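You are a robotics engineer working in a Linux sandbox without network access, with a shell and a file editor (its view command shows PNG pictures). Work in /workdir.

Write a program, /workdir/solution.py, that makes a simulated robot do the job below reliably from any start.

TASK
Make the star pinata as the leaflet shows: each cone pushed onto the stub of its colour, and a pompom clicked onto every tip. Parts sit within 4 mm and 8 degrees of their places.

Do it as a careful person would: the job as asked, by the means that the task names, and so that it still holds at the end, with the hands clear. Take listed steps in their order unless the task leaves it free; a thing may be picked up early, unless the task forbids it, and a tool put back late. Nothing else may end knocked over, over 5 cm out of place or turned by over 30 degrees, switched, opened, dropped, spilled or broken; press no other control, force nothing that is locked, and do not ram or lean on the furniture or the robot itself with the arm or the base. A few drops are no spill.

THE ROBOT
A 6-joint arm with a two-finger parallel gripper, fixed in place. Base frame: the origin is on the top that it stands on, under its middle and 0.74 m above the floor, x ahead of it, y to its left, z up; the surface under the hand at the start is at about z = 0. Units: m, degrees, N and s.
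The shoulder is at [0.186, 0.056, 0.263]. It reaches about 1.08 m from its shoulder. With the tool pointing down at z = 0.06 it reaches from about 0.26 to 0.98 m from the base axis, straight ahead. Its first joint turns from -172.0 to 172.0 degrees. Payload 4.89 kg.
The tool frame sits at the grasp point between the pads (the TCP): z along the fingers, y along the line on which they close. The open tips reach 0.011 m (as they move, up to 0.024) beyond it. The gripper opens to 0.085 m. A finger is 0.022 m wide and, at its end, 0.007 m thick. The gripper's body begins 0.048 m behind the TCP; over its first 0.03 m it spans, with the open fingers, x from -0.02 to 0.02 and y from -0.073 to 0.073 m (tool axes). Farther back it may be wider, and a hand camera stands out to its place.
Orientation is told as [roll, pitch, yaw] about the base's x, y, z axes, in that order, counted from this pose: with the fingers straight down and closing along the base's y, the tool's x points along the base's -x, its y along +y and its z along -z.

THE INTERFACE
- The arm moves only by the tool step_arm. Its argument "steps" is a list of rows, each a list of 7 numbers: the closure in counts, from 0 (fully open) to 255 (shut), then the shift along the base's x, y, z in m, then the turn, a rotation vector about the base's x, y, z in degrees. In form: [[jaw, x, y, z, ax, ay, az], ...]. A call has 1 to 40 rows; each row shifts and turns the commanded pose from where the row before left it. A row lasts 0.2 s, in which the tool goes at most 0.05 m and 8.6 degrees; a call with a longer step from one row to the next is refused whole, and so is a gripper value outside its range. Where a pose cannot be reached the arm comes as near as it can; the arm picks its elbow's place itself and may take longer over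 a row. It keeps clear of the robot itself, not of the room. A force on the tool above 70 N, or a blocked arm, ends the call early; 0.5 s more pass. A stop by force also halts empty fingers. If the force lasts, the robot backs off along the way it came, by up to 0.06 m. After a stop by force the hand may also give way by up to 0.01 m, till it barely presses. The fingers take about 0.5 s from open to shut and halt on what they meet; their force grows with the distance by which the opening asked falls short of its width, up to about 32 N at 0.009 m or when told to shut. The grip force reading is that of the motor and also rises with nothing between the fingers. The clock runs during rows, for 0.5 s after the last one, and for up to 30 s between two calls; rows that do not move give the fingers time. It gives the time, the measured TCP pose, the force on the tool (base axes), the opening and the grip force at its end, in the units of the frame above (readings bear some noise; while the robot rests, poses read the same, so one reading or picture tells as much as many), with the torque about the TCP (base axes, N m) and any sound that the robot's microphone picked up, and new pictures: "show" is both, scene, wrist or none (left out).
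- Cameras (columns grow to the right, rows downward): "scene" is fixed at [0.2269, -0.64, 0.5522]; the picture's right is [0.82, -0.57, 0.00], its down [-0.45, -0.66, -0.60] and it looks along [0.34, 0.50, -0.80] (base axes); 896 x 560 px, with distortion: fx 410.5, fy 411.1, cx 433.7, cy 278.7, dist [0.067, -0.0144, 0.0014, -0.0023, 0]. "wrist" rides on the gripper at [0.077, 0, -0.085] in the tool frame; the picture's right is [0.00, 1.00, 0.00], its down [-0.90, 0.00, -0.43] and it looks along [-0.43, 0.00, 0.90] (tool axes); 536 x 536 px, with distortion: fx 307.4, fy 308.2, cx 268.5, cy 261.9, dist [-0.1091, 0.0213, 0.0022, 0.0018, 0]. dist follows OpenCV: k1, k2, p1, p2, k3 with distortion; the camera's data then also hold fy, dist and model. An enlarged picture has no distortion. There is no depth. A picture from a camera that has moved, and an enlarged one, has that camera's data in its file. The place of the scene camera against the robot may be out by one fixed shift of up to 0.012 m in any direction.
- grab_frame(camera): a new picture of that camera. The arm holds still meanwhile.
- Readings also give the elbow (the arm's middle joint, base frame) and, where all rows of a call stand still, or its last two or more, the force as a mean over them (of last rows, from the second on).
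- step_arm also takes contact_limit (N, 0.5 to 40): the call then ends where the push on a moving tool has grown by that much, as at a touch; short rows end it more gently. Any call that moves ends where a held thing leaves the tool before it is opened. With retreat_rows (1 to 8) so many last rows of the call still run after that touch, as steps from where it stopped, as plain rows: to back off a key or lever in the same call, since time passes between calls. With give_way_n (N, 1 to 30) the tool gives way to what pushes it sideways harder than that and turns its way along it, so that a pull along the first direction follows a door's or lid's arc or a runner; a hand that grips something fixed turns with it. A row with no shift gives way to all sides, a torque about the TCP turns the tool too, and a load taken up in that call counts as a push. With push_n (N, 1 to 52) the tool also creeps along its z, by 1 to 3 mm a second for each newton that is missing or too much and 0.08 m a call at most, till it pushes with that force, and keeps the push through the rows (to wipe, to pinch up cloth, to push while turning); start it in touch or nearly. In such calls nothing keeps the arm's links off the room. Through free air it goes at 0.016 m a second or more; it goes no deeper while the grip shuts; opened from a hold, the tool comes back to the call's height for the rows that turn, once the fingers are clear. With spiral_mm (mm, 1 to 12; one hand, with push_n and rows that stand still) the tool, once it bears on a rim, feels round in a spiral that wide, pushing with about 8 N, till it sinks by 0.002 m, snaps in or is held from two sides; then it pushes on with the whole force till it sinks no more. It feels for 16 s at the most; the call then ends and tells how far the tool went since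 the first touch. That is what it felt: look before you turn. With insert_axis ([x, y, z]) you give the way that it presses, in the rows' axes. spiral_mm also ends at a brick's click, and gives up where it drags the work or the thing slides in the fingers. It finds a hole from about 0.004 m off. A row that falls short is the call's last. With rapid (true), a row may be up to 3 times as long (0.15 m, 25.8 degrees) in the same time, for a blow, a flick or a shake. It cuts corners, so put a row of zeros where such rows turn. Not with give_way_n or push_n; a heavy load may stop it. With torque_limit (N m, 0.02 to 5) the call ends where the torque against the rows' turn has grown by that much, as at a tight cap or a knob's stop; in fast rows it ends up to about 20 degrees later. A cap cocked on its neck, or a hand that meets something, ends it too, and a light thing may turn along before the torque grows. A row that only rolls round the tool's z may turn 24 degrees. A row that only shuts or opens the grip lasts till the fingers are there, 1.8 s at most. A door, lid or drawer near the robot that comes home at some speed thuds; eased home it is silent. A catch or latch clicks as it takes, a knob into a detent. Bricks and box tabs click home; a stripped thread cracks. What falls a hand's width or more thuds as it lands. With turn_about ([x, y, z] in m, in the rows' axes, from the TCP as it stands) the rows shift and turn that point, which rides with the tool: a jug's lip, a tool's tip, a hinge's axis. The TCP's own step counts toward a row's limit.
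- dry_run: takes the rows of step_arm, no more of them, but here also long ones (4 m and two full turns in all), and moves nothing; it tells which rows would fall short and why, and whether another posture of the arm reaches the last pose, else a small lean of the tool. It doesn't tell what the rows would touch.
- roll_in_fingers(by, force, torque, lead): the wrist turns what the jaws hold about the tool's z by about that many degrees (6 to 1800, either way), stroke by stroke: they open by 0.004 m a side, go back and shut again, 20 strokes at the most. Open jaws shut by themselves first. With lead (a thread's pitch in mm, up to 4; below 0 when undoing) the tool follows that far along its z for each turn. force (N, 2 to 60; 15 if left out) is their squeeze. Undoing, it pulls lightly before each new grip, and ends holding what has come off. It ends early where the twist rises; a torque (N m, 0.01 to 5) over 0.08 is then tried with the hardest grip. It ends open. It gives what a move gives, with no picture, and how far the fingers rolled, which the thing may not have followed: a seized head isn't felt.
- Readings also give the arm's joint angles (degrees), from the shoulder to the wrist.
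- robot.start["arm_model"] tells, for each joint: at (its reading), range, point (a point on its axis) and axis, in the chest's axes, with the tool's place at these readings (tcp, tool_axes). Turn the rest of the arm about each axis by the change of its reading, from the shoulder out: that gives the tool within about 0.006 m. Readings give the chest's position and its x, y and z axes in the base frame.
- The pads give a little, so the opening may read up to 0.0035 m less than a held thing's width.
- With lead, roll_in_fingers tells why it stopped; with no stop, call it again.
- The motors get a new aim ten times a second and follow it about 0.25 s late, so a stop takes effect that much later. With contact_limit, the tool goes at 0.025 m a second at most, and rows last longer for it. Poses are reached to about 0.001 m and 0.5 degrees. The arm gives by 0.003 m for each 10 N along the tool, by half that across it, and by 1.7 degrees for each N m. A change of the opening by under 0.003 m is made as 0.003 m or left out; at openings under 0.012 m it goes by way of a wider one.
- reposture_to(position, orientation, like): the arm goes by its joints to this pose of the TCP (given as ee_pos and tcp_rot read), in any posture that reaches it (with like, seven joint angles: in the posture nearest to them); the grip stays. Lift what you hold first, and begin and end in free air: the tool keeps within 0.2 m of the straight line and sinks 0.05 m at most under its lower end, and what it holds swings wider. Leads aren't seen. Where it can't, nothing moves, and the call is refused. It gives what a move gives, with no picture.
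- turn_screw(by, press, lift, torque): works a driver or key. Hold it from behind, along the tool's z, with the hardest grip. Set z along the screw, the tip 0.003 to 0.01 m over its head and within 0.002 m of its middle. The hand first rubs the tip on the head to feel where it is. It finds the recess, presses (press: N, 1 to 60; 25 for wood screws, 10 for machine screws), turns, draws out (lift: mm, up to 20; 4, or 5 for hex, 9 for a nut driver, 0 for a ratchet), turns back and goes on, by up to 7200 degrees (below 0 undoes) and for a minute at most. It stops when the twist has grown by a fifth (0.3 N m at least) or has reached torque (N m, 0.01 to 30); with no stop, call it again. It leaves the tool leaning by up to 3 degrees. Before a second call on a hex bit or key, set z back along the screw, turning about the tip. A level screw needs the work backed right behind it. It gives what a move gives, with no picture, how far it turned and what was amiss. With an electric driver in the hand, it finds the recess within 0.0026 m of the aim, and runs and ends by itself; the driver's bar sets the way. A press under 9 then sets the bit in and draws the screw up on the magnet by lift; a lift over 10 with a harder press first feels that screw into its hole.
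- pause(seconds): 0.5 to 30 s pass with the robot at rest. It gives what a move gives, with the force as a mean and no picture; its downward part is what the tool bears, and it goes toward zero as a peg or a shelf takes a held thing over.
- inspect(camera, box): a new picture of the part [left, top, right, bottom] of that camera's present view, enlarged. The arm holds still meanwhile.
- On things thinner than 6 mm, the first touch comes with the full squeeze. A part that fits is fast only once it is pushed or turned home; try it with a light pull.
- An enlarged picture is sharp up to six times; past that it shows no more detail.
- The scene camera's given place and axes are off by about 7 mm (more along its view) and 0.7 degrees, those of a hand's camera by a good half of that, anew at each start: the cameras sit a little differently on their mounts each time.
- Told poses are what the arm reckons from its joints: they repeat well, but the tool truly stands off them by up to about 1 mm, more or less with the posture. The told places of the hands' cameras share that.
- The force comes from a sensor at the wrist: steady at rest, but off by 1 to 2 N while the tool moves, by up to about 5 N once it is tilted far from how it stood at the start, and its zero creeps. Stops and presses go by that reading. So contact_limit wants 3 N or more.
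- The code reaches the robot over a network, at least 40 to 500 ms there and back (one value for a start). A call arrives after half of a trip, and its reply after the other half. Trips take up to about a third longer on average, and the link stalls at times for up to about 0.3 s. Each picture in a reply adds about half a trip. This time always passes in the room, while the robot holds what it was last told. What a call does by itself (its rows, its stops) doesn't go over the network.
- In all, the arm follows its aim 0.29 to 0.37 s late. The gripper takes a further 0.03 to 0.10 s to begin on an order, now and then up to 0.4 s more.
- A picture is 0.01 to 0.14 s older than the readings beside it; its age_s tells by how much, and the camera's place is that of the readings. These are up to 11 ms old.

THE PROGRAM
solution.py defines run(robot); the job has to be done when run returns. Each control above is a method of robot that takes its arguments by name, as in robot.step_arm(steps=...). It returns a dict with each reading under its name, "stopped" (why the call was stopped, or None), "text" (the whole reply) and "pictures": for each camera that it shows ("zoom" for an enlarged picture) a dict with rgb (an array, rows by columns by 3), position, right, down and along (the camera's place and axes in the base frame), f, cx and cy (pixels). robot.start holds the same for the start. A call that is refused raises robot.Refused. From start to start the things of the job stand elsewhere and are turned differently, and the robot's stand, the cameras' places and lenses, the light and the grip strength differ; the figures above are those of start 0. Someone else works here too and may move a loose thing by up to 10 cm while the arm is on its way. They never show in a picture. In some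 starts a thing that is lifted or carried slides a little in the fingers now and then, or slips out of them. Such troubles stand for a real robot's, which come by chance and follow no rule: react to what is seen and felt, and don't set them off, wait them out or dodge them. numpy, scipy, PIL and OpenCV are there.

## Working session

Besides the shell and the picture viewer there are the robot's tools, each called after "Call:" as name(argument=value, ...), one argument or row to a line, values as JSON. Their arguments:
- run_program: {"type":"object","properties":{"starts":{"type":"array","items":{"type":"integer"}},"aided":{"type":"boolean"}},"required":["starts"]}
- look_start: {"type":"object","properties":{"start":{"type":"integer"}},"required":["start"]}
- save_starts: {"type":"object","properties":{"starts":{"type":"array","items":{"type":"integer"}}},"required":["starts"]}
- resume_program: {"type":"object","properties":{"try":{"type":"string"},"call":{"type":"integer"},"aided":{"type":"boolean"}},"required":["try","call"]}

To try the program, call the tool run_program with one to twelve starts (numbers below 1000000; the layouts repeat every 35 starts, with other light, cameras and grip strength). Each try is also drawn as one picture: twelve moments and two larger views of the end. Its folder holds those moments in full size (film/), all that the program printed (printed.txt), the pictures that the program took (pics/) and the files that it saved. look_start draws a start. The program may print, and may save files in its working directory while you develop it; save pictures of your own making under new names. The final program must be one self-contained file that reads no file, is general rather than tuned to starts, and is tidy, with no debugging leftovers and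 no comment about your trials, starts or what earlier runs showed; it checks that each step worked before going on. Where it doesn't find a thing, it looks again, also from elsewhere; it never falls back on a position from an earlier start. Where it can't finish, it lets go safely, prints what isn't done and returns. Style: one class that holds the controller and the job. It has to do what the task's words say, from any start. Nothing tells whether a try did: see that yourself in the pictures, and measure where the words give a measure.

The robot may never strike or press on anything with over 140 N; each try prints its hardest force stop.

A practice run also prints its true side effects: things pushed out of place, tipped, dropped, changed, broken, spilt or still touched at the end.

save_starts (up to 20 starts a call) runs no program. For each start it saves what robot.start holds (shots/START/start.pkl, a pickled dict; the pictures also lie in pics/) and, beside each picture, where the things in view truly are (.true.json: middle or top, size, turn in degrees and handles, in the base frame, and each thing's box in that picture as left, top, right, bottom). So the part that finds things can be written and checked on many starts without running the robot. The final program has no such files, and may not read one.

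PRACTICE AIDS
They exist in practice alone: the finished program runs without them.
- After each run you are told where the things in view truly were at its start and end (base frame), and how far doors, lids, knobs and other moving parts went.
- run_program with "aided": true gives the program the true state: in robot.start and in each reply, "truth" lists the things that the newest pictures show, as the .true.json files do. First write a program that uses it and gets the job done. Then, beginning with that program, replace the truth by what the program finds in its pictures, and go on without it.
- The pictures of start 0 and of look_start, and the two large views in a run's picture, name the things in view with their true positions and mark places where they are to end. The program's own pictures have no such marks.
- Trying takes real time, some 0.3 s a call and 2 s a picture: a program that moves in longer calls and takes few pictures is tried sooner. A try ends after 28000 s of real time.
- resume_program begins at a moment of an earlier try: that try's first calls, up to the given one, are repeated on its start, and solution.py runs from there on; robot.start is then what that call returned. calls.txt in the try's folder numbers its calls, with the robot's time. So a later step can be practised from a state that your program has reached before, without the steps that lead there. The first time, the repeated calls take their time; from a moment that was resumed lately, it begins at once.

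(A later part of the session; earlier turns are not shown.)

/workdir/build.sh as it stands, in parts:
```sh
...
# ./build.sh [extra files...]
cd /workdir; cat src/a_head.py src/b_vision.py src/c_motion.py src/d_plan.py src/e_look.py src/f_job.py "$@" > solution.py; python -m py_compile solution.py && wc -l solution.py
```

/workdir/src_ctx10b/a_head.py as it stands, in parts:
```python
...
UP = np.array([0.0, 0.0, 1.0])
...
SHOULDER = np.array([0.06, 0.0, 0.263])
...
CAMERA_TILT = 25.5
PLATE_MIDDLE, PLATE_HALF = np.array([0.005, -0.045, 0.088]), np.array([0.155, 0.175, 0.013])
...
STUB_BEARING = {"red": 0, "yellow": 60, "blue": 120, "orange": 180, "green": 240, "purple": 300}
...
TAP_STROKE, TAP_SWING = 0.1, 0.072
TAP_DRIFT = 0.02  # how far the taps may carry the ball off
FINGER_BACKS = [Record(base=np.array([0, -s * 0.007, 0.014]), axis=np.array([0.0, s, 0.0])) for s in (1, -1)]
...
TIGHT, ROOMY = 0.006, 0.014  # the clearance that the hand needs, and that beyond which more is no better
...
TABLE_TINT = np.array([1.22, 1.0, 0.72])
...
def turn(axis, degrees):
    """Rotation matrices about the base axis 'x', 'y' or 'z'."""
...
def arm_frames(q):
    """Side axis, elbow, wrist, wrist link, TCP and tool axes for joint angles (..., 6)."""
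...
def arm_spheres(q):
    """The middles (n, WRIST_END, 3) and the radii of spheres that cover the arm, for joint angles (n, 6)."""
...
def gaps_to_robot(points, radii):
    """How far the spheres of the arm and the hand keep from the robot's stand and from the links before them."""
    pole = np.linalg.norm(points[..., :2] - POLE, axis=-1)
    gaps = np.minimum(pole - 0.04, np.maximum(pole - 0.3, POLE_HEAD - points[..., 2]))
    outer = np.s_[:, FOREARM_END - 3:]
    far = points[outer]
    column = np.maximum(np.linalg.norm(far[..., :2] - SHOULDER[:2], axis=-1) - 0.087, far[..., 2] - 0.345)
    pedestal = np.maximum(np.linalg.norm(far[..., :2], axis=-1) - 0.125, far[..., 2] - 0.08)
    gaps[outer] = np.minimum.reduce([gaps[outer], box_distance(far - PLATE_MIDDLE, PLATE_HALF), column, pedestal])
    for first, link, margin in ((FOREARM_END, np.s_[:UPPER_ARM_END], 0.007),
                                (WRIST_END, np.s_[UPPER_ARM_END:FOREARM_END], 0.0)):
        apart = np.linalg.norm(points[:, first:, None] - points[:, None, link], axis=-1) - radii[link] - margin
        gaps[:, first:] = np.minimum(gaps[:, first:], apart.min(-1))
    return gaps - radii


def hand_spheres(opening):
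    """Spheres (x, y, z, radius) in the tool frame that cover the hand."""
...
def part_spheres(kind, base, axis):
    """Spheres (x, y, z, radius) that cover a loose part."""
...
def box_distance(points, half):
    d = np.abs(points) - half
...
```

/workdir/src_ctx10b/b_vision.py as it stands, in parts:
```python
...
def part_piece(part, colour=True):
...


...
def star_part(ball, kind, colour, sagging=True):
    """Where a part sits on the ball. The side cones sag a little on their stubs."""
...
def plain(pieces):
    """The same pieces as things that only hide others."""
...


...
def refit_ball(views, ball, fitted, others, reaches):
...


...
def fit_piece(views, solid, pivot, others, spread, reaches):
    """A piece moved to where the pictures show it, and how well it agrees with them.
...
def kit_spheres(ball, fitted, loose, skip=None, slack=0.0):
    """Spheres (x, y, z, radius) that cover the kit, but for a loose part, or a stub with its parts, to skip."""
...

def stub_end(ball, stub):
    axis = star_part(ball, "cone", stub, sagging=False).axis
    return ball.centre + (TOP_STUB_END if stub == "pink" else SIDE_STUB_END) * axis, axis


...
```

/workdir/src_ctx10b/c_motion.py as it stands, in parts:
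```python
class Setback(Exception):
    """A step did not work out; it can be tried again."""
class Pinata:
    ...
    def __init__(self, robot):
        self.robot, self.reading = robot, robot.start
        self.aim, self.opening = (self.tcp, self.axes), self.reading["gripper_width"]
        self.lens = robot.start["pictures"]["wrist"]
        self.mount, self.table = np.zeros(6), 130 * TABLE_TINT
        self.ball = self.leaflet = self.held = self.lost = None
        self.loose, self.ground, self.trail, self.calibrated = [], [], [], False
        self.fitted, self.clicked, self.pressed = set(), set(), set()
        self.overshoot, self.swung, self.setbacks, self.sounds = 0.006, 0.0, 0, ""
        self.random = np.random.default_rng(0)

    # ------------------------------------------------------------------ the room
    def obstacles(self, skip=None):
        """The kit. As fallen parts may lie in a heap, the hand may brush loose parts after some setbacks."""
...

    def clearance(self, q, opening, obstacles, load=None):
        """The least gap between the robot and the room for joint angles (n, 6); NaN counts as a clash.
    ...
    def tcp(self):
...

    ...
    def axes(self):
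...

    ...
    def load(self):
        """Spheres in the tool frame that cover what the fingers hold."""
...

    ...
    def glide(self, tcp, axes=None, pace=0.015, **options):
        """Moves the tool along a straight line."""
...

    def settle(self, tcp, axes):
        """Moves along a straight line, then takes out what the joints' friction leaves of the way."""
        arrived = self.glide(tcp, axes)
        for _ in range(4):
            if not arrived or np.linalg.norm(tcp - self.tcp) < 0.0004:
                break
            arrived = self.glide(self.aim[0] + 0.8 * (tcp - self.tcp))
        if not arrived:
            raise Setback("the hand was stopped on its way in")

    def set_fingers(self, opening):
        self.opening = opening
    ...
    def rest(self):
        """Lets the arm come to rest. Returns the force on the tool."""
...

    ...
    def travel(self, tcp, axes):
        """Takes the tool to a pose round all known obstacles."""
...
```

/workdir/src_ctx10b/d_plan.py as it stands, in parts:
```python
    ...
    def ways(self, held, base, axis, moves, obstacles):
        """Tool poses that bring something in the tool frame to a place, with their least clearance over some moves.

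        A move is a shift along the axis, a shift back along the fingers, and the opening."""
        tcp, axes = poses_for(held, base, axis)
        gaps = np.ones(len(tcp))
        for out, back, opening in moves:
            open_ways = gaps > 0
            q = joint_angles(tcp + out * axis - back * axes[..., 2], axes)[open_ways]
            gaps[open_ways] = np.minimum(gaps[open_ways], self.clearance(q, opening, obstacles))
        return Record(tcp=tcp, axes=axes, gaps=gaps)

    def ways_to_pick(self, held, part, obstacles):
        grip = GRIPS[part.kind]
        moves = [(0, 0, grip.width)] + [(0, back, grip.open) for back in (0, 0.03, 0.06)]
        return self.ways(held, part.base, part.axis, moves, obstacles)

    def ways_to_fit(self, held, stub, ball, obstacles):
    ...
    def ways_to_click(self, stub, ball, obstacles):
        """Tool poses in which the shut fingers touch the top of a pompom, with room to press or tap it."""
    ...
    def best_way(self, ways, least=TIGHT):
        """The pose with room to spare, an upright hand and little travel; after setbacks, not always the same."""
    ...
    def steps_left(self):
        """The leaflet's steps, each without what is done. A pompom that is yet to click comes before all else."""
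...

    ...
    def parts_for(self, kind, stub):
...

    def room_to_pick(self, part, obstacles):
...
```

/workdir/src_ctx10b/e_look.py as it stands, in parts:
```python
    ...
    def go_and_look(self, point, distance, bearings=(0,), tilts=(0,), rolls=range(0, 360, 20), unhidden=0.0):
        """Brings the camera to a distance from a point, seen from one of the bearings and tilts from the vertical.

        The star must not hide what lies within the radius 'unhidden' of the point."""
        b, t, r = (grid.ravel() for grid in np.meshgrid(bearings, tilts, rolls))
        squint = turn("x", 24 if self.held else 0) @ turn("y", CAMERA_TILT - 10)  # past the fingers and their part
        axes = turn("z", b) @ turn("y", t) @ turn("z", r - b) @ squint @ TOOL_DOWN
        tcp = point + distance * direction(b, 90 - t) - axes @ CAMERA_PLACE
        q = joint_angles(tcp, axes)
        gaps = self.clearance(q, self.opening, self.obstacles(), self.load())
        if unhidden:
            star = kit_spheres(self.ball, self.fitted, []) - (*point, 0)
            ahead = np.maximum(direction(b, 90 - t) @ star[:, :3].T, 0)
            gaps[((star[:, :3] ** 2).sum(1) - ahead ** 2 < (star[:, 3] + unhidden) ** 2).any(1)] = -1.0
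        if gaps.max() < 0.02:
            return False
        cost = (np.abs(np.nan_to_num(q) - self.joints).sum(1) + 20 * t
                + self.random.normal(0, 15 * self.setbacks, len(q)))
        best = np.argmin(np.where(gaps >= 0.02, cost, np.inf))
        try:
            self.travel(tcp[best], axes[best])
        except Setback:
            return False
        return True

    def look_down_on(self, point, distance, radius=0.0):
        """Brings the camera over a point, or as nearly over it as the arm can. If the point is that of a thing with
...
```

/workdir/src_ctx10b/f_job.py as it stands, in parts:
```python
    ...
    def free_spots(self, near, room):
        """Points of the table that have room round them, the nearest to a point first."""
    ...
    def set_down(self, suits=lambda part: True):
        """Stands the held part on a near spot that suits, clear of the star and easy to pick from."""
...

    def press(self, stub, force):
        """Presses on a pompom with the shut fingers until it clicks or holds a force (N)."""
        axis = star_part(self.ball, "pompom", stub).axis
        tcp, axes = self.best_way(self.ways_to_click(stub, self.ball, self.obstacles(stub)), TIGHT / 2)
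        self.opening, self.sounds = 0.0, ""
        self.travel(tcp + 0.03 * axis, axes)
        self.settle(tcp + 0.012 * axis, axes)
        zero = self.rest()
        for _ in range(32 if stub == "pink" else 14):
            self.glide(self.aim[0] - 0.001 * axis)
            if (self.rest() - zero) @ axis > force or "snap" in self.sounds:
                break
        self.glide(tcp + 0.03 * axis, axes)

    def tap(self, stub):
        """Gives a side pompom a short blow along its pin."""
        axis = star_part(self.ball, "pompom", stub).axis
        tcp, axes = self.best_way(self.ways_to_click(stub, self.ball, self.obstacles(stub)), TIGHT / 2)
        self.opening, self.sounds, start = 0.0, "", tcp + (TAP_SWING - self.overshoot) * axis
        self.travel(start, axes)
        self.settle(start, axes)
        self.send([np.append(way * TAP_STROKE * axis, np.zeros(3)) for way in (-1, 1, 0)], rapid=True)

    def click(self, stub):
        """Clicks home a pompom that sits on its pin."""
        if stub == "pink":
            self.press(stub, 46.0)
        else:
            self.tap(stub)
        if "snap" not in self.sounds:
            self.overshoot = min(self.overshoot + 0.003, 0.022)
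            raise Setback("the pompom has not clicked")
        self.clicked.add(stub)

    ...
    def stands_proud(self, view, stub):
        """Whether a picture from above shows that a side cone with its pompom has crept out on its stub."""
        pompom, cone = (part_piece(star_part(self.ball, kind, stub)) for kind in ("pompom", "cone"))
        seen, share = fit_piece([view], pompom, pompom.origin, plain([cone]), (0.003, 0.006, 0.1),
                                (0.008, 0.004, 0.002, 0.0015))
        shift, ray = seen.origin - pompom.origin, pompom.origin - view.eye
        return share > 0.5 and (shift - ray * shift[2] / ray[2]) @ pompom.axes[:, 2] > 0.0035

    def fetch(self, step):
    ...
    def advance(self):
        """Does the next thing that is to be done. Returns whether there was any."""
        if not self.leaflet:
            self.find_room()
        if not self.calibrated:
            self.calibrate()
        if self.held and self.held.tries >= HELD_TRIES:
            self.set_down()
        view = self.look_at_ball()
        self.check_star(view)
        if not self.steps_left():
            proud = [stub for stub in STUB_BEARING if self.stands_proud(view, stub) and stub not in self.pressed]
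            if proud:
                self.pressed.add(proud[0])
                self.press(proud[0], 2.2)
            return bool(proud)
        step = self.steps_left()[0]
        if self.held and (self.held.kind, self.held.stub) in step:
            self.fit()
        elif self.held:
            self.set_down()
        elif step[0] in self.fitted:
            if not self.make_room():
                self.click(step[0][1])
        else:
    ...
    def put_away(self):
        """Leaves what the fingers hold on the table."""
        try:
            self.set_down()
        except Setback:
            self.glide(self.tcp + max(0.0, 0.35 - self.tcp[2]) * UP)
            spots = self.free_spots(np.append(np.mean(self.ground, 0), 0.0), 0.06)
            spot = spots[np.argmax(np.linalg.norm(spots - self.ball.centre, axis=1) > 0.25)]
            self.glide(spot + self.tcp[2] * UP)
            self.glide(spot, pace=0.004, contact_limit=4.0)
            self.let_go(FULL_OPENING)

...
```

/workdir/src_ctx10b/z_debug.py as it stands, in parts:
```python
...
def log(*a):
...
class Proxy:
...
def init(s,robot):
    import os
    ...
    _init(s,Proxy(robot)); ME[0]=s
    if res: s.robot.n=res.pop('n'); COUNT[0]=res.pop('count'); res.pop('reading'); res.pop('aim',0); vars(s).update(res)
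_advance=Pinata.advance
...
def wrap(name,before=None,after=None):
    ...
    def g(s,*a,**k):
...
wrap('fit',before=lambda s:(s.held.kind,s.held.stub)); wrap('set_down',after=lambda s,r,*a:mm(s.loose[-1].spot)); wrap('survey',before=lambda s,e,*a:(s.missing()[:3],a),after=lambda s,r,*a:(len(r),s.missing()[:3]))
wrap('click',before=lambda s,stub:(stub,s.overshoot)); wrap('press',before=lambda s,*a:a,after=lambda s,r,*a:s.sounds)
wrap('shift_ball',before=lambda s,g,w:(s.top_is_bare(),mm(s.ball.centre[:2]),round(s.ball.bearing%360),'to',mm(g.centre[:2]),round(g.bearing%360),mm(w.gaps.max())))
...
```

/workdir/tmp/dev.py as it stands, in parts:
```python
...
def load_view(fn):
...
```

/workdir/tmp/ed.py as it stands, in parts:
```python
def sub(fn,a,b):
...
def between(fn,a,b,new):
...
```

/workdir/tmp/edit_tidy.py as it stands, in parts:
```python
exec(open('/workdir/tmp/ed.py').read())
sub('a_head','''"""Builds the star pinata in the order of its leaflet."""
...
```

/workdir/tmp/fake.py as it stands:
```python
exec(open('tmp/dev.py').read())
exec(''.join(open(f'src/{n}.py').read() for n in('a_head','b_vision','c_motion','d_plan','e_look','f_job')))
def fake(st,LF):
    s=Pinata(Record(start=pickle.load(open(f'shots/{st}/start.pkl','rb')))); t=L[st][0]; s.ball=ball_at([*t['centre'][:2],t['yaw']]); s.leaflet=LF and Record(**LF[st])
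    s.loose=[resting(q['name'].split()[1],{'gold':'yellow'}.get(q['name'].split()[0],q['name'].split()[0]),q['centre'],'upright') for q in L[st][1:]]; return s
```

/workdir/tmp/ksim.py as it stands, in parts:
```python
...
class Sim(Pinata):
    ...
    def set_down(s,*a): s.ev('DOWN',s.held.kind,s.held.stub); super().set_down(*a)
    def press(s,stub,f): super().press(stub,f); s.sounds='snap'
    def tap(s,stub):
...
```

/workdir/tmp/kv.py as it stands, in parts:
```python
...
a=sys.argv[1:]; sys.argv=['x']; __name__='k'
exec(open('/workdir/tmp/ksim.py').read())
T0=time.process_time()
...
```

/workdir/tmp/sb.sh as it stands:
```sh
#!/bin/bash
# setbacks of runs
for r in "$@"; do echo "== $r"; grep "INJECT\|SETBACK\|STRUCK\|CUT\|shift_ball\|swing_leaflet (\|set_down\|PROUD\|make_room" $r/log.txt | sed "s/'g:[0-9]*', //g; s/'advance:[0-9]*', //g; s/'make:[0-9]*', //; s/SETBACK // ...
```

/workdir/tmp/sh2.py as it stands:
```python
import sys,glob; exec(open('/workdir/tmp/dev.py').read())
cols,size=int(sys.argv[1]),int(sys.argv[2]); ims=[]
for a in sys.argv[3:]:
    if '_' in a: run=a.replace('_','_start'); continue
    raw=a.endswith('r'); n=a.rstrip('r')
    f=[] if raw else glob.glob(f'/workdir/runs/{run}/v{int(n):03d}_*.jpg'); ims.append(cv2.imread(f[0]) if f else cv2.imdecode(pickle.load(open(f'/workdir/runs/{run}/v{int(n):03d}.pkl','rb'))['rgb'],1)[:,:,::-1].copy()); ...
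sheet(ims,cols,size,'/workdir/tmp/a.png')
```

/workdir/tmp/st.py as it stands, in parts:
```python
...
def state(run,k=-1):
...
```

```bash
cd /workdir; tmp/sb.sh runs/052_start{5,11,17} | grep -v "make_room cpu" | uniq -f1 -c | cut -c1-175 | head -90
```

```text
      1 == runs/052_start5
      1 [13] swing_leaflet ([434.8, -33.5], np.float64(357.4), 0.0, np.float64(2.8))
      1 [225] INJECTED DROP pompom white [0.3483, -0.2168, 0.0408] None
      1 [228] the pompom has slipped from the fingers ['glide:999', 'send:2022', 'send:978', 'note:971']
      1 [266] INJECTED DROP cone red [0.6238, -0.2621, 0.1699] thud
      1 [269] the cone has slipped from the fingers ['travel:1133', 'send:2022', 'send:978', 'note:971']
      1 [305] set_down -> [742.5, -352.5]
      1 [818] the ball is not where it was ['fetch:1928', 'fit:1761', 'measure_seat:1709']
     10 [1028] the ball is not to be seen ['look_at_ball:1570']
      1 [2868] there is no free way for the arm ['survey:1469', 'go_and_look:1397', 'travel:1118']
      1 [2901] the ball is not to be seen ['look_at_ball:1570']
      1 [2901] there is no spot to set the cone down ['put_away:1969', 'set_down:1668']
      1 [2903] CUT [-135.    51.3   23.2   69.8   74.1   21.5] None ["out of reach, approached as far as the arm can: row 2 (row 2: the arm would meet the rob
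      1 [2904] CUT [-135.    51.2   23.4   69.9   74.1   21.6] None ["out of reach, approached as far as the arm can: row 1 (row 1: the arm would meet the rob
      1 == runs/052_start11
      1 [53] the ball or the leaflet is not to be seen ['find_room:1532']
      1 [157] shift_ball (True, [327.2, -603.6], 313, 'to', [367.2, -543.6], 323, 17.8)
      1 [221] set_down -> [448.8, -732.4]
      1 [338] INJECTED DROP cone green [0.2321, -0.4569, 0.1092] None
      1 [342] the cone has slipped from the fingers ['travel:1133', 'send:2022', 'send:978', 'note:971']
      1 [479] CUT [-85.2  21.5 151.1 173.2  90.3  34.8] stopped in row 16: the force on the tool changed by as much as was asked; the commanded pose now lies 
      1 [482] set_down -> [227.0, -280.6]
      1 [508] CUT [-54.9  48.7 155.6 226.4 128.5  56.8] None ["out of reach, approached as far as the arm can: row 3 (row 3: the arm would meet the robot's bo
      1 [508] the hand was stopped on its way in ['fetch:1926', 'pick:1609', 'settle:1009']
      1 [536] CUT [-54.8  48.7 155.7 226.7 128.6  56.9] None ["out of reach, approached as far as the arm can: row 2 (row 2: the arm would meet the robot's bo
      1 [536] the hand was stopped on its way in ['fetch:1926', 'pick:1609', 'settle:1009']
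      1 [563] CUT [-55.4  49.3 155.  226.1 128.7  56.8] None ["out of reach, approached as far as the arm can: row 3 (row 3: the arm would meet the robot's bo
      1 [563] the hand was stopped on its way in ['fetch:1926', 'pick:1609', 'settle:1009']
      1 [597] CUT [-54.8  48.8 155.7 226.4 128.6  57.3] None ["out of reach, approached as far as the arm can: row 3 (row 3: the arm would meet the robot's bo
      1 [597] the hand was stopped on its way in ['fetch:1926', 'pick:1609', 'settle:1009']
      1 [630] CUT [-54.6  49.  155.6 226.8 128.8  57.1] None ["out of reach, approached as far as the arm can: row 3 (row 3: the arm would meet the robot's bo
      1 [630] the hand was stopped on its way in ['fetch:1926', 'pick:1609', 'settle:1009']
      1 [663] CUT [-54.8  49.  155.4 226.6 128.8  57.1] None ["out of reach, approached as far as the arm can: row 3 (row 3: the arm would meet the robot's bo
      1 [663] the hand was stopped on its way in ['fetch:1926', 'pick:1609', 'settle:1009']
      1 [696] CUT [-54.6  48.1 155.6 225.2 128.7  57.3] None ["out of reach, approached as far as the arm can: row 2 (row 2: the arm would meet the robot's bo
      1 [696] the hand was stopped on its way in ['fetch:1926', 'pick:1609', 'settle:1009']
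      1 [731] CUT [-55.   48.5 155.7 226.3 128.2  57. ] None ["out of reach, approached as far as the arm can: row 3 (row 3: the arm would meet the robot's bo
      1 [731] the hand was stopped on its way in ['fetch:1926', 'pick:1609', 'settle:1009']
      1 [766] CUT [-54.7  49.1 155.5 226.7 129.   57.4] None ["out of reach, approached as far as the arm can: row 3 (row 3: the arm would meet the robot's bo
      1 [766] the hand was stopped on its way in ['fetch:1926', 'pick:1609', 'settle:1009']
      1 [798] CUT [-54.7  49.3 155.4 227.1 128.7  57.1] None ["out of reach, approached as far as the arm can: row 3 (row 3: the arm would meet the robot's bo
      1 [798] the hand was stopped on its way in ['fetch:1926', 'pick:1609', 'settle:1009']
      1 [831] CUT [-55.4  49.3 155.3 226.8 128.4  56.8] None ["out of reach, approached as far as the arm can: row 3 (row 3: the arm would meet the robot's bo
      1 [831] the hand was stopped on its way in ['fetch:1926', 'pick:1609', 'settle:1009']
      1 [864] CUT [-54.4  48.4 155.5 225.6 129.   57.8] None ["out of reach, approached as far as the arm can: row 2 (row 2: the arm would meet the robot's bo
      1 [864] the hand was stopped on its way in ['fetch:1926', 'pick:1609', 'settle:1009']
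      1 == runs/052_start17
      1 [12] swing_leaflet ([389.2, 248.6], np.float64(45.1), 0.0, np.float64(1.4))
      1 [109] the pictures of the ball disagree ['calibrate:1554']
      1 [190] INJECTED DROP pompom white [0.459, -0.1498, 0.0439] None
      1 [193] the pompom has slipped from the fingers ['glide:999', 'send:2022', 'send:978', 'note:971']
      1 [200] shift_ball (True, [365.5, 77.3], 59, 'to', [505.5, 17.3], 39, 17.8)
      1 [573] INJECTED DROP cone blue [0.4218, 0.1417, 0.1495] None
      1 [576] the cone has slipped from the fingers ['travel:1133', 'send:2022', 'send:978', 'note:971']
      1 [583] swing_leaflet ([375.1, 260.0], np.float64(43.7), np.float64(1.4), np.float64(10.5))
      1 [978] INJECTED DROP pompom white [0.6563, 0.1147, 0.1864] thud
      1 [982] the pompom has slipped from the fingers ['travel:1133', 'send:2022', 'send:978', 'note:971']
      1 [1176] the pompom has not clicked ['click:1810']
      1 [1222] INJECTED DROP pompom white [0.7012, -0.0298, 0.1487] thud
      1 [1224] the pompom has slipped from the fingers ['travel:1133', 'send:2022', 'send:978', 'note:971']
      1 [1308] the pompom has not clicked ['click:1810']
      1 [1500] set_down -> [727.1, 101.0]
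      1 [1543] set_down -> [741.9, -16.3]
      1 [1662] set_down -> [725.6, 103.8]
      1 [1752] INJECT pull green
      2 [1776] PROUD green
```

```bash
cd /workdir && awk -F'[][]' '$2>=770 && $2<=900' runs/052_start5/log.txt | cut -c1-250; tail -32 runs/052_start17/log.txt | grep -v "fit_piece white" | cut -c1-200;  grep "fit_piece white" runs/052_start17/log.txt | tail -12
```

```text
[780]   slide 28.8/29.0 True end(h,v) [0.4, 0.2] 32(0.4,0.2):2.6(0.4,-0.0) 32(0.4,0.2):4.8(1.0,0.1)
[784] ---- call 525 fitted 7 clicked 0
[789] look_at_ball -> (94, [509.2, -278.0], 0.3, 8)
[794] pick ('cone', 'pink', 'upright', [437.5, -161.3], 49, ('pink',))
[802]   refit 96 [1.5, 0.2] share 0.98 upright 0
[808] pick -> (0.0395, 10.6)
[808] fit ('cone', 'pink')
[809]   fit_piece pink [97] shift [0.8, -0.3, 0.0] tilt 0.6 share 0.68
[818]   fit_piece pink [98, 99] shift [0.0, 0.0, 0.0] tilt 0.0 share 0.00
[818] SETBACK the ball is not where it was ['fetch:1928', 'g:2054', 'fit:1761', 'measure_seat:1709']
[818] ---- call 549 fitted 7 clicked 0
[823] survey ([('cone', 'pink')], (0.5, array([ 0.5092, -0.278 ,  0.098 ])))
[893] survey -> (13, [('cone', 'pink')])
[1686] fit ('pompom', 'blue')
[1688]   rings 225 [0.2, -0.4] 0.24
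[1698]   fit_piece blue [226, 227] shift [0.1, 0.7, 0.6] tilt 1.5 share 0.88
[1699]   rings 228 [0.5, 0.3] 0.25
[1725]   slide 13.4/11.0 True end(h,v) [-1.2, 0.3] 2(-0.1,0.1):-1.3(-0.6,-0.0) 6(-0.7,0.0):-0.7(-0.8,0.2) 7(-0.5,0.0):-0.4(-1.1,-0.3) 9(-0.9,-0.6):-0.8(-0.8,0.2) 16(-1.2,0.3):3.6(-0.6,0.8)
[1728] ---- call 1224 fitted 15 clicked 6
[1735] look_at_ball -> (230, [489.6, 33.1], 41.8, 0)
[1735] click ('blue', 0.012)
[1746] heard snap
[1752] look_at_ball -> (232, [496.7, 31.7], 42.5, 0)
[1752] INJECT pull green
[1767] pull force [ 1.9  0.4 -1. ]
[1770] ---- call 1249 fitted 15 clicked 7
[1776] look_at_ball -> (234, [497.0, 31.0], 42.5, 0)
[1776] PROUD green
[1776] press ('green', 2.2)
[1789] press -> 
[1789] ---- call 1262 fitted 15 clicked 7
[1795] look_at_ball -> (236, [496.5, 30.0], 42.5, 0)
[1795] PROUD green
[1776]   fit_piece white [234] shift [0.2, 1.3, -0.1] tilt 0.0 share 0.95
[1776]   fit_piece white [234] shift [-0.7, 0.4, -0.7] tilt 0.0 share 0.86
[1776]   fit_piece white [234] shift [0.1, 1.6, -0.0] tilt 0.0 share 0.93
[1776]   fit_piece white [234] shift [-0.5, -0.3, 0.2] tilt 0.0 share 0.90
[1776]   fit_piece white [234] shift [0.9, -5.2, 0.4] tilt 0.0 share 0.90
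[1776]   fit_piece white [234] shift [1.5, 0.5, 0.0] tilt 0.0 share 0.90
[1795]   fit_piece white [236] shift [0.0, 0.0, 0.0] tilt 0.0 share 0.00
[1795]   fit_piece white [236] shift [-0.8, 0.3, -0.8] tilt 0.0 share 0.93
[1795]   fit_piece white [236] shift [0.2, 1.6, -0.3] tilt 0.0 share 0.90
[1795]   fit_piece white [236] shift [-0.6, -0.4, -0.1] tilt 0.0 share 0.93
[1795]   fit_piece white [236] shift [0.6, -3.6, 0.4] tilt 0.0 share 0.93
[1795]   fit_piece white [236] shift [1.5, 0.7, -0.2] tilt 0.0 share 0.96
```

View /workdir/runs/052_start5/film.png

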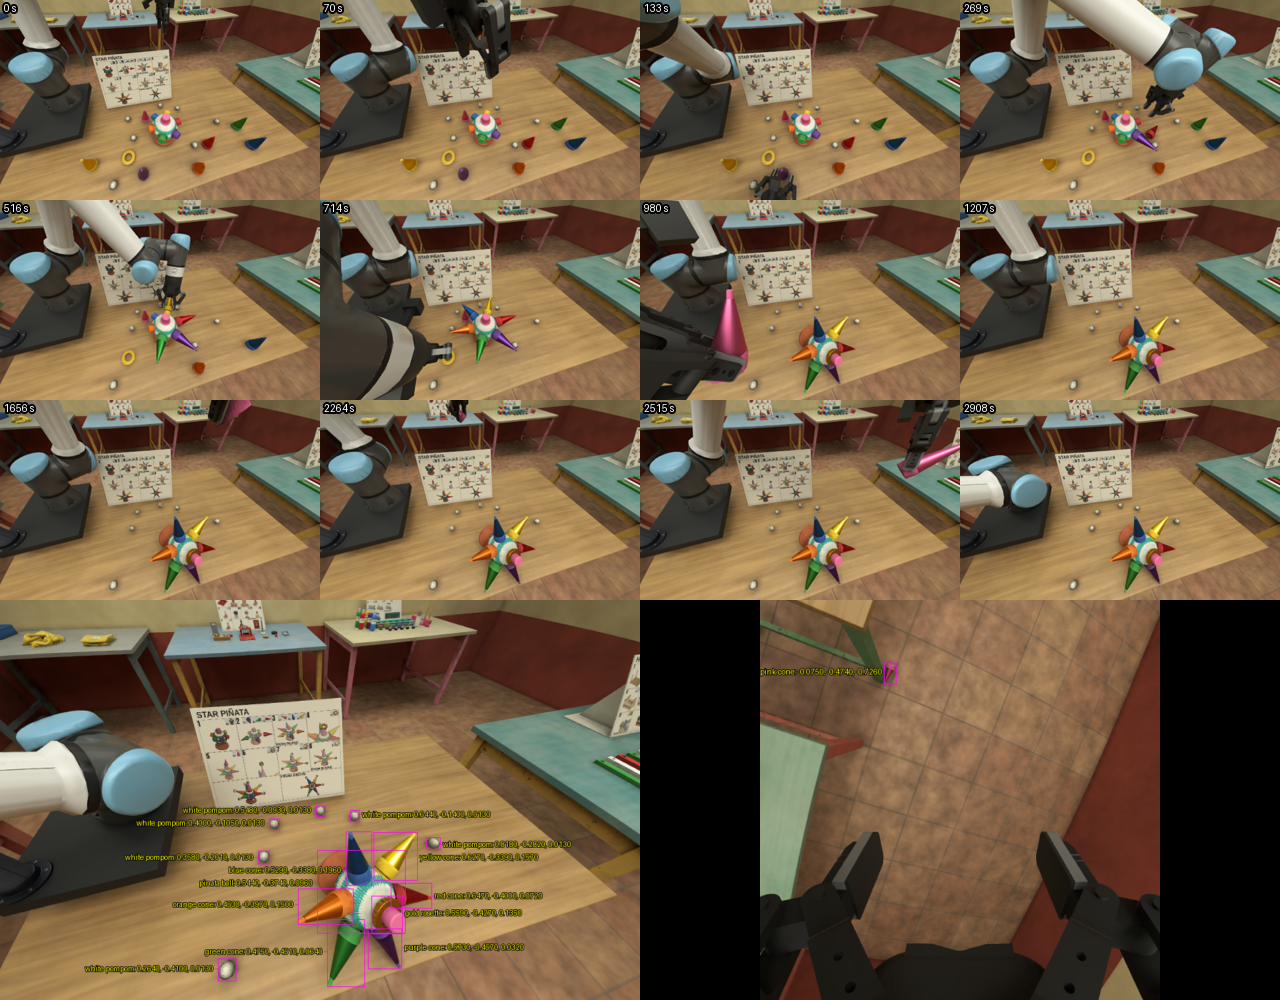

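```bash
cd /workdir && python tmp/sh2.py 4 320 052_5 94 95r 96 97 && cat tmp/st.py | head -20; for r in runs/0{24,26,31,32,49,51}_*; do grep -H -B4 "SETBACK the .* slipped\|left the tool" $r/log.txt | grep "pick ->\|slipped\|left the tool" | cut -c6-110; done
```

```text
exec(open('/workdir/tmp/fake.py').read())
def state(run,k=-1):
    f=sorted(glob.glob(f'/workdir/runs/{run}/s[0-9]*.pkl'))[k] if k<0 else f'/workdir/runs/{run}/s{k:04d}.pkl'; d=pickle.load(open(f,'rb'))
    s=Pinata(Record(start=pickle.load(open('/workdir/shots/0/start.pkl','rb')))); vars(s).update(d); return s
def plot(s,fn='/workdir/tmp/a.png',W=700):
    im=np.full((W,W,3),255,np.uint8); P=lambda p:tuple(int(x) for x in (W/2-(p[1]-s.ball.centre[1])*W/1.2,W/2-(p[0]-s.ball.centre[0])*W/1.2))
    for x,y,z,r in s.obstacles()[1:]: cv2.circle(im,P((x,y)),int(r*W/1.2),(0,0,0) if z<.06 else (200,0,0),1)
    A=turn('z',s.leaflet.bearing); cv2.polylines(im,[np.array([P(s.leaflet.foot+A@q) for q in[(-.21,0,0),(.21,0,0),(.21,.19,0),(-.21,.19,0)]])],True,(0,0,255))
    cv2.circle(im,P(SHOULDER),int(.1*W/1.2),(0,150,0),2); cv2.polylines(im,[np.array([P(q) for q in cv2.convexHull(np.array(s.ground,'f4'))[:,0]])],True,(0,200,200))
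    for p in s.loose: cv2.putText(im,p.colour[:3]+p.posture[0],P(p.spot),0,.45,(0,0,200))
    return im
026_start42/log.txt:[1609] CUT stopped in row 2: the held thing left the tool; the commanded pose is now 
026_start42/log.txt-[1901] pick -> (0.0239, 16.6)
026_start42/log.txt:[1906] CUT stopped in row 22: the held thing left the tool; the commanded pose is now
026_start42/log.txt-[3804] pick -> (0.0236, 16.2)
026_start42/log.txt:[3807] CUT stopped in row 9: the held thing left the tool; the commanded pose is now 
031_start7/log.txt-[1340] pick -> (0.0237, 17.9)
031_start7/log.txt:[1343] SETBACK the pompom has slipped from the fingers ['travel:1062', 'send:1922', 's
032_start33/log.txt:[518] CUT [-77.8  41.6 106.7 101.3  65.   21.6] stopped in row 1: the held thing left
049_start54/log.txt-[119] pick -> (0.038, 3.5)
049_start54/log.txt:[120] CUT [-32.8  76.9  36.4 142.4  76.7 155.6] stopped in row 1: the held thing left
049_start55/log.txt-[1327] pick -> (0.0235, 17.5)
049_start55/log.txt:[1330] SETBACK the pompom has slipped from the fingers ['travel:1107', 'send:1975', '
049_start68/log.txt-[1305] pick -> (0.0239, 25.6)
049_start68/log.txt:[1308] SETBACK the pompom has slipped from the fingers ['travel:1107', 'send:1975', '
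```

View /workdir/tmp/a.png

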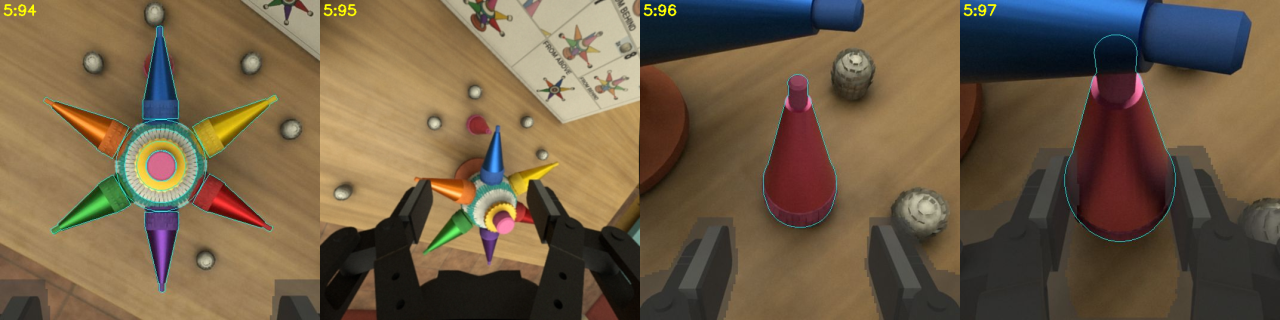

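```bash
cd /workdir && cat > tmp/t_self.py <<'E'
exec(open('/workdir/tmp/st.py').read())
import re
def parts(q,opening=.04):
    q=np.atleast_2d(q); (P,r),(tcp,axes)=arm_spheres(q),arm_frames(q)[4:]; h=hand_spheres(opening)
    P=np.concatenate([P,tcp[:,None]+h[:,:3]@axes.transpose(0,2,1)],1); r=np.concatenate([r,h[:,3]])
    col=np.maximum(np.linalg.norm(P[...,:2]-SHOULDER[:2],axis=-1)-.087,P[...,2]-.345)-r
    ped=np.maximum(np.linalg.norm(P[...,:2],axis=-1)-.125,P[...,2]-.08)-r
    pl=box_distance(P-PLATE_MIDDLE,PLATE_HALF)-r
    up=(np.linalg.norm(P[:,:,None]-P[:,None,:11],axis=-1)-r[:11]-.007).min(-1)-r
    return P,r,dict(col=col[:,15:],ped=ped[:,15:],plate=pl[:,15:],up=up[:,18:])
bad=[]
for f in glob.glob('/workdir/runs/0[2-5]*/log.txt'):
    for l in open(f):
        m=re.search(r'CUT \[([^\]]*)\].*would meet (.{0,25})',l)
        if m: bad.append((f[14:26],np.array(m.group(1).split(),float),m.group(2)))
seen=[]
for f,q,w in bad:
    if any(np.abs(q-s).max()<5 for s in seen): continue
    seen.append(q); P,r,g=parts(q)
    print(f,q,w[:18],{k:(int(v.argmin())+(18 if k=='up' else 15),round(1e3*v.min())) for k,v in g.items()})
    k=g['plate'].argmin()+15; print('    nearest to plate',P[0,k].round(3),r[k])
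ok,bd=pickle.load(open('/workdir/tmp/selfcol.pkl','rb')); print(np.shape(ok),np.shape(bd))
E
python tmp/t_self.py
```

```text
049_start55/ [-72.2  46.6 146.9 216.2  53.9 125.2] the robot's body;  {'col': (18, 82), 'ped': (18, 65), 'plate': (18, 24), 'up': (21, 85)}
    nearest to plate [ 0.109 -0.212  0.174] 0.049
052_start5/l [-135.    51.3   23.2   69.8   74.1   21.5] the robot's body;  {'col': (15, 447), 'ped': (15, 469), 'plate': (15, 521), 'up': (21, 241)}
    nearest to plate [-0.348 -0.418  0.599] 0.05
052_start11/ [-54.9  48.7 155.6 226.4 128.5  56.8] the robot's body;  {'col': (18, 23), 'ped': (18, 57), 'plate': (38, 28), 'up': (21, 27)}
    nearest to plate [ 0.202 -0.225  0.077] 0.014
031_start25/ [-87.6  -9.1  61.3  52.1  70.6 112.3] the robot's body;  {'col': (57, 324), 'ped': (57, 587), 'plate': (57, 594), 'up': (21, 245)}
    nearest to plate [ 0.281 -0.355  0.674] 0.0072
031_start28/ [-107.2  -23.1   68.1   56.1   70.3  102.8] the robot's body;  {'col': (42, 355), 'ped': (42, 620), 'plate': (42, 604), 'up': (21, 244)}
    nearest to plate [ 0.204 -0.285  0.707] 0.0072
(19716, 6) (225, 6)
```

```bash
cd /workdir && grep -n "def load_view" -A12 tmp/dev.py | head -30; cat > tmp/t_proud.py <<'E'
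exec(open('/workdir/tmp/st.py').read())
for run in sorted(glob.glob('runs/049_*')+glob.glob('runs/051_*')+glob.glob('runs/048_*'))+['runs/052_start17']:
    f=sorted(glob.glob(run+'/v*.pkl'))[-1]; v=load_view(f); s=state(run[5:])
    s.ball,_=refit_ball([v],Record(**v.state['ball']),s.fitted,[],(0.004,0.002,0.0015)); out=[]
    for stub in STUB_BEARING:
        pompom, cone = (part_piece(star_part(s.ball, kind, stub)) for kind in ("pompom", "cone"))
        seen, share = fit_piece([v], pompom, pompom.origin, plain([cone]), (0.003, 0.006, 0.1),(0.008, 0.004, 0.002, 0.0015))
        shift, ray = seen.origin - pompom.origin, pompom.origin - v.eye
        out.append('%.1f(%.1f)'%(1e3*(shift - ray * shift[2] / ray[2]) @ pompom.axes[:, 2],share))
    print(run[5:],*out)
E
python tmp/t_proud.py
```

```text
33:def load_view(fn):
34-    d=pickle.load(open(fn,'rb')); st=d.pop('state'); v=Record(**d); v.rgb=cv2.imdecode(v.rgb,1); v.blind=np.unpackbits(v.blind)[:536*536].reshape(536,536)>0
35-    sm=cv2.GaussianBlur(v.rgb.astype('f4'),(0,0),.7); v.masks,v.hue=colour_masks(sm,v.table); v.tone=np.sqrt(sm)
36-    v.s=Record(**{k:(Record(**x) if isinstance(x,dict) else [Record(**p) for p in x] if isinstance(x,list) else x) for k,x in st.items()}); return v
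37-def sheet(ims,cols,size,fn='tmp/a.png'):
38-    ims=[cv2.resize(i,(size,size*i.shape[0]//i.shape[1]),interpolation=cv2.INTER_AREA) for i in ims]; ims+=[ims[0]*0]*(-len(ims)%cols)
39-    cv2.imwrite(fn,np.vstack([np.hstack(ims[k:k+cols]) for k in range(0,len(ims),cols)]))Traceback (most recent call last):
  File "/workdir/tmp/t_proud.py", line 4, in <module>
    s.ball,_=refit_ball([v],Record(**v.state['ball']),s.fitted,[],(0.004,0.002,0.0015)); out=[]
                                     ^^^^^^^
AttributeError: 'types.SimpleNamespace' object has no attribute 'state'
```

```bash
cd /workdir && sed -i "s/Record(\*\*v.state\['ball'\])/v.s.ball/" tmp/t_proud.py && python tmp/t_proud.py; cat >> tmp/t_self.py <<'E'
for q in (seen[0],seen[2]):
    P,r,g=parts(q); print('elbow',P[0,1].round(3),P[0,2].round(3),'fore',P[0,11].round(3),P[0,17].round(3),'wrist',P[0,18:24].round(3).tolist())
    d=np.abs((np.array(ok)-q)[:,:5]*(0.3,1,1,.5,.3)).max(1); k=np.argsort(d)[:3]; print(' ok near',np.array(ok)[k].round().tolist())
    d=np.abs((np.array(bd)-q)[:,:5]*(0.3,1,1,.5,.3)).max(1); k=np.argsort(d)[:3]; print(' bad near',np.array(bd)[k].round().tolist())
ok=np.array(ok); bd=np.array(bd); print('q3 max ok',np.sort(ok[:,2])[-20:].round())
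for name,Q in (('ok',ok[ok[:,2]>120]),('bad',bd[bd[:,2]>120])):
    P,r,g=parts(Q); print(name,len(Q),{k:np.percentile(1e3*v[:,(0 if k=='up' else 3)],[0,1,5,25]).round().tolist() for k,v in g.items()})
P,r,g=parts(bd); G=gaps_to_robot(P,r).min(1); print('bad model gaps',np.percentile(1e3*G,[5,25,50,75,90,95,100]).round())
for q,x in sorted(zip(bd.round().tolist(),G),key=lambda t:-t[1])[:12]: print(q,round(1e3*x))
E
python tmp/t_self.py | tail -23
```

```text
048_start12 0.8(0.8) 0.6(0.9) 0.4(0.8) 1.0(0.9) 1.2(0.9) 1.2(0.9)
048_start14 0.5(0.8) 0.0(0.0) 0.7(0.7) 0.9(0.6) 1.1(0.7) 0.7(0.7)
048_start15 0.8(0.9) 0.4(0.9) 0.5(0.9) 1.1(0.9) 1.6(1.0) 1.1(1.0)
048_start18 0.7(1.0) 0.9(0.9) 1.0(0.8) 0.8(0.9) 0.4(0.9) 0.4(1.0)
048_start8 0.7(0.7) 0.8(0.7) 0.7(0.7) 0.0(0.0) 0.9(0.8) 0.7(0.7)
049_start54 1.2(0.8) 1.0(0.9) 0.4(0.8) -0.3(0.8) 0.0(0.0) 0.8(0.8)
049_start55 0.7(0.9) 0.8(0.9) 0.9(0.9) 0.7(0.9) 0.7(0.9) 0.2(0.9)
049_start56 1.2(0.9) 1.4(0.9) 0.0(0.0) 0.9(0.8) 0.5(0.9) 0.8(1.0)
049_start57 0.7(0.9) 0.1(0.9) 0.6(0.9) 0.7(0.9) 1.3(0.9) 1.3(0.9)
049_start68 1.5(0.9) 0.0(0.0) 0.5(0.9) 0.4(0.9) 0.5(0.9) 0.9(0.9)
049_start80 1.3(0.9) 1.6(0.9) 1.0(0.9) 1.3(0.9) 0.9(0.9) 1.1(0.9)
051_start58 0.8(1.0) 0.6(0.8) 0.0(0.0) 0.5(0.8) 0.8(0.8) 1.1(0.8)
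051_start61 0.7(0.9) 0.9(0.8) 1.0(0.8) 1.0(0.7) 1.1(0.8) 2.7(0.8)
051_start62 1.1(0.7) 1.0(0.8) 1.1(0.8) 0.8(0.8) 0.8(0.8) 0.0(0.0)
051_start64 0.9(0.8) 0.0(0.0) -0.0(0.9) 0.3(0.8) 1.0(0.7) 1.3(0.9)
051_start66 1.3(1.0) 0.0(0.0) 0.6(0.9) 0.5(0.9) 0.7(0.9) 0.9(0.9)
051_start67 1.4(0.8) 0.0(0.0) 0.3(0.9) 0.1(0.9) 0.4(0.8) 1.2(0.9)
051_start69 1.1(0.9) 1.0(0.9) 0.6(0.9) 0.6(0.9) 0.8(0.9) 0.9(1.0)
052_start17 0.0(0.0) 0.3(0.9) 0.2(0.9) 0.7(0.9) 3.8(0.9) 1.2(1.0)
(19716, 6) (225, 6)
elbow [ 0.278 -0.254  0.555] [ 0.173 -0.288  0.555] fore [ 0.155 -0.274  0.479] [ 0.136 -0.213  0.212] wrist [[0.109, -0.212, 0.174], [0.145, -0.201, 0.174], [0.184, -0.189, 0.174], [0.248, -0.147, 0.165], [0.257, -0.175, 0.178], [0.268, -0.21, 0.193]]
 ok near [[-27.0, 41.0, 136.0, 205.0, 78.0, -125.0], [-27.0, 43.0, 139.0, 210.0, 78.0, -125.0], [-27.0, 40.0, 134.0, 201.0, 79.0, -125.0]]
 bad near [[-18.0, 65.0, 150.0, 221.0, 28.0, 94.0], [-37.0, 28.0, 159.0, 194.0, 99.0, -136.0], [-113.0, 50.0, 138.0, 219.0, 122.0, -96.0]]
elbow [ 0.35  -0.186  0.544] [ 0.26  -0.25   0.544] fore [ 0.231 -0.231  0.472] [ 0.166 -0.138  0.222] wrist [[0.136, -0.14, 0.186], [0.167, -0.118, 0.186], [0.2, -0.095, 0.186], [0.249, -0.036, 0.178], [0.266, -0.06, 0.19], [0.287, -0.09, 0.205]]
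 ok near [[-53.0, 39.0, 159.0, 220.0, 118.0, 106.0], [-60.0, 40.0, 145.0, 236.0, 140.0, -135.0], [-53.0, 38.0, 156.0, 215.0, 117.0, 106.0]]
 bad near [[-113.0, 50.0, 139.0, 202.0, 144.0, -80.0], [-113.0, 50.0, 138.0, 219.0, 122.0, -96.0], [-118.0, 49.0, 136.0, 213.0, 135.0, -163.0]]
q3 max ok [157. 157. 157. 157. 158. 158. 158. 158. 158. 158. 158. 158. 158. 159. 159. 159. 159. 159. 159. 159.]
ok 4557 {'col': [-16.0, 19.0, 55.0, 125.0], 'ped': [53.0, 93.0, 138.0, 208.0], 'plate': [15.0, 68.0, 129.0, 214.0], 'up': [81.0, 100.0, 129.0, 183.0]}
bad 98 {'col': [-26.0, -5.0, 15.0, 79.0], 'ped': [44.0, 50.0, 87.0, 176.0], 'plate': [3.0, 3.0, 47.0, 174.0], 'up': [79.0, 80.0, 91.0, 140.0]}
bad model gaps [-24. -18. -11.  -4.   3.   6.  35.]
[-107.0, 54.0, 128.0, 199.0, 151.0, -115.0] 35
[15.0, 52.0, 156.0, 239.0, 60.0, 149.0] 15
[-62.0, 17.0, 143.0, 90.0, 92.0, 6.0] 14
[-107.0, -15.0, 102.0, 83.0, 94.0, 17.0] 12
[-100.0, 31.0, 133.0, 115.0, 119.0, 29.0] 11
[-107.0, -15.0, 109.0, 101.0, 83.0, 18.0] 11
[-107.0, -11.0, 122.0, 109.0, 90.0, 155.0] 9
[-107.0, -13.0, 93.0, 55.0, 111.0, 43.0] 9
[-29.0, 0.0, 154.0, 113.0, 131.0, -24.0] 7
[97.0, 27.0, 143.0, 116.0, 132.0, -52.0] 7
[-108.0, -14.0, 103.0, 103.0, 100.0, 115.0] 6
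[-108.0, -14.0, 105.0, 99.0, 105.0, -132.0] 6
```

```bash
cd /workdir && cat > tmp/edit2.py <<'E'
exec(open('/workdir/tmp/ed.py').read())
sub('a_head','''    gaps[outer] = np.minimum.reduce([gaps[outer], box_distance(far - PLATE_MIDDLE, PLATE_HALF), column, pedestal])
''','''    plate = box_distance(far - PLATE_MIDDLE, PLATE_HALF)
    plate[:, 3] -= 0.035  # the housing of the first wrist joint juts out
    gaps[outer] = np.minimum.reduce([gaps[outer], plate, column, pedestal])
''')
sub('b_vision','''def stub_end(ball, stub):
''','''def overhung(part, obstacles):
    """Whether a loose part would meet something above it when it is lifted."""
    spheres = part_spheres(part.kind, part.base, part.axis)[:, None]
    gaps = [(np.linalg.norm(spheres[..., :3] + rise * UP - obstacles[:, :3], axis=-1)
             - spheres[..., 3] - obstacles[:, 3]).min() for rise in (0.0, 0.01, 0.02, 0.03)]
    return min(gaps) < min(TIGHT, gaps[0] - 0.002)


def stub_end(ball, stub):
''')
sub('d_plan','''            gaps[open_ways] = np.minimum(gaps[open_ways], self.clearance(q, opening, obstacles))
''','''            for posture in self.blocked:
                q[np.abs(q - posture)[:, :5].max(1) < 8] = np.nan
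            gaps[open_ways] = np.minimum(gaps[open_ways], self.clearance(q, opening, obstacles))
''')
sub('d_plan','''        return self.ways(held, part.base, part.axis, moves, obstacles)
''','''        ways = self.ways(held, part.base, part.axis, moves, obstacles)
        ways.gaps[:] = -1.0 if overhung(part, obstacles) else ways.gaps
        return ways
''')
sub('c_motion','''        if not arrived:
            raise Setback("the hand was stopped on its way in")
''','''        if not arrived:
            self.blocked.append(self.joints)
            raise Setback("the hand was stopped on its way in")
''')
sub('c_motion','''        self.loose, self.ground, self.trail, self.calibrated = [], [], [], False
        self.fitted, self.clicked, self.pressed = set(), set(), set()
        self.overshoot, self.swung, self.setbacks, self.sounds = 0.006, 0.0, 0, ""
        self.random = np.random.default_rng(0)
''','''        self.loose, self.ground = [], []  # the parts on the table, and points known to lie on it
        self.trail, self.blocked = [], []  # the arm's last path, and postures in which it was stopped
        self.fitted, self.clicked, self.reseated = set(), set(), Counter()
        self.overshoot, self.swung, self.setbacks, self.sounds = 0.006, 0.0, 0, ""
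        self.random = np.random.default_rng(0)
''')
sub('c_motion','''        self.mount, self.table = np.zeros(6), 130 * TABLE_TINT
''','''        self.mount, self.calibrated, self.table = np.zeros(6), False, 130 * TABLE_TINT
''')
sub('e_look','turn("y", CAMERA_TILT - 10)','turn("y", CAMERA_TILT - 13)')
between('f_job','    def press(self, stub, force):','    def tap(self, stub):','''    def press_top(self):
        """Presses on the top pompom with the shut fingers until it clicks."""
        tcp, axes = self.best_way(self.ways_to_click("pink", self.ball, self.obstacles("pink")), TIGHT / 2)
        self.opening, self.sounds = 0.0, ""
        self.travel(tcp + 0.03 * UP, axes)
        self.settle(tcp + 0.012 * UP, axes)
        zero = self.rest()
        for _ in range(32):
            self.glide(self.aim[0] - 0.001 * UP)
            if (self.rest() - zero) @ UP > HARDEST_PRESS or "snap" in self.sounds:
                break
        self.glide(tcp + 0.03 * UP, axes)

''')
sub('f_job','''            self.press(stub, 46.0)
''','''            self.press_top()
''')
sub('a_head','''TAP_DRIFT = 0.02''','''HARDEST_PRESS = 46.0  # N, on the top pompom, which the table backs
TAP_DRIFT = 0.02''')
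sub('f_job','pompom.axes[:, 2] > 0.0035\n','''pompom.axes[:, 2] > 0.0025

    def reseat(self, view):
        """Taps home a side cone that has crept out on its stub. Returns whether there was one to tap."""
        proud = [stub for stub in STUB_BEARING if self.stands_proud(view, stub)]
        for stub in proud:
            if self.reseated[stub] < 2:
                self.tap(stub)
                self.reseated[stub] += 1
                return True
        if proud:
            print("Not done: these cones do not sit fully home:", ", ".join(proud))
        return False
''')
between('f_job','''            proud = [stub for stub in STUB_BEARING if self.stands_proud(view, stub) and stub not in self.pressed]''','''        step = self.steps_left()[0]''','''            return self.reseat(view)
''')
between('f_job','''        try:
            self.set_down()
        except Setback:''','''            self.glide(spot, pace=0.004''','''        middle = np.append(np.mean(self.ground, 0), 0.0)
        self.look_down_on(middle, 0.5)
        try:
            self.set_down()
        except Setback:
            spots = self.free_spots(middle, 0.06)
            spot = spots[np.argmax(np.linalg.norm(spots - self.ball.centre, axis=1) > 0.25)]
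            self.travel(spot + 0.15 * UP, self.axes)
''')
sub('z_debug',"wrap('press',before=lambda s,*a:a,after=lambda s,r,*a:s.sounds)","wrap('press_top',after=lambda s,r,*a:s.sounds)")
sub('z_debug',"res.pop('aim',0);","res.pop('aim',0); res.pop('pressed',0);")
k=open('/workdir/tmp/ksim.py').read().replace("def press(s,stub,f): super().press(stub,f); s.sounds='snap'","def press_top(s): super().press_top(); s.sounds='snap'"); open('/workdir/tmp/ksim.py','w').write(k)
E
python tmp/edit2.py && ./build.sh && python tmp/lint.py && sed -n '/def put_away/,/def make/p' src/f_job.py; cat > tmp/t_over.py <<'E'
exec(open('/workdir/tmp/st.py').read())
s=state('052_start5',525); p=s.parts_for('cone','pink')[0]; print(overhung(p,s.obstacles(p)),s.room_to_pick(p,s.obstacles(p)))
for q in ([-72.2,46.6,146.9,216.2,53.9,125.2],[-54.9,48.7,155.6,226.4,128.5,56.8]): print(s.clearance(np.array(q),.04,kit_spheres(None,set(),[])))
E
python tmp/t_over.py
```

```text
2023 solution.py
unused top ['run']
attrs never read []
unused methods []
unused methods ['__init__']
no doc ['__init__']
long funcs []
long lines []
    def put_away(self):
        """Leaves what the fingers hold on the table."""
        middle = np.append(np.mean(self.ground, 0), 0.0)
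        self.look_down_on(middle, 0.5)
        try:
            self.set_down()
        except Setback:
            spots = self.free_spots(middle, 0.06)
            spot = spots[np.argmax(np.linalg.norm(spots - self.ball.centre, axis=1) > 0.25)]
            self.travel(spot + 0.15 * UP, self.axes)
            self.glide(spot, pace=0.004, contact_limit=4.0)
            self.let_go(FULL_OPENING)

    def make(self):
True -1.0
[-0.0112]
[0.0012]
```

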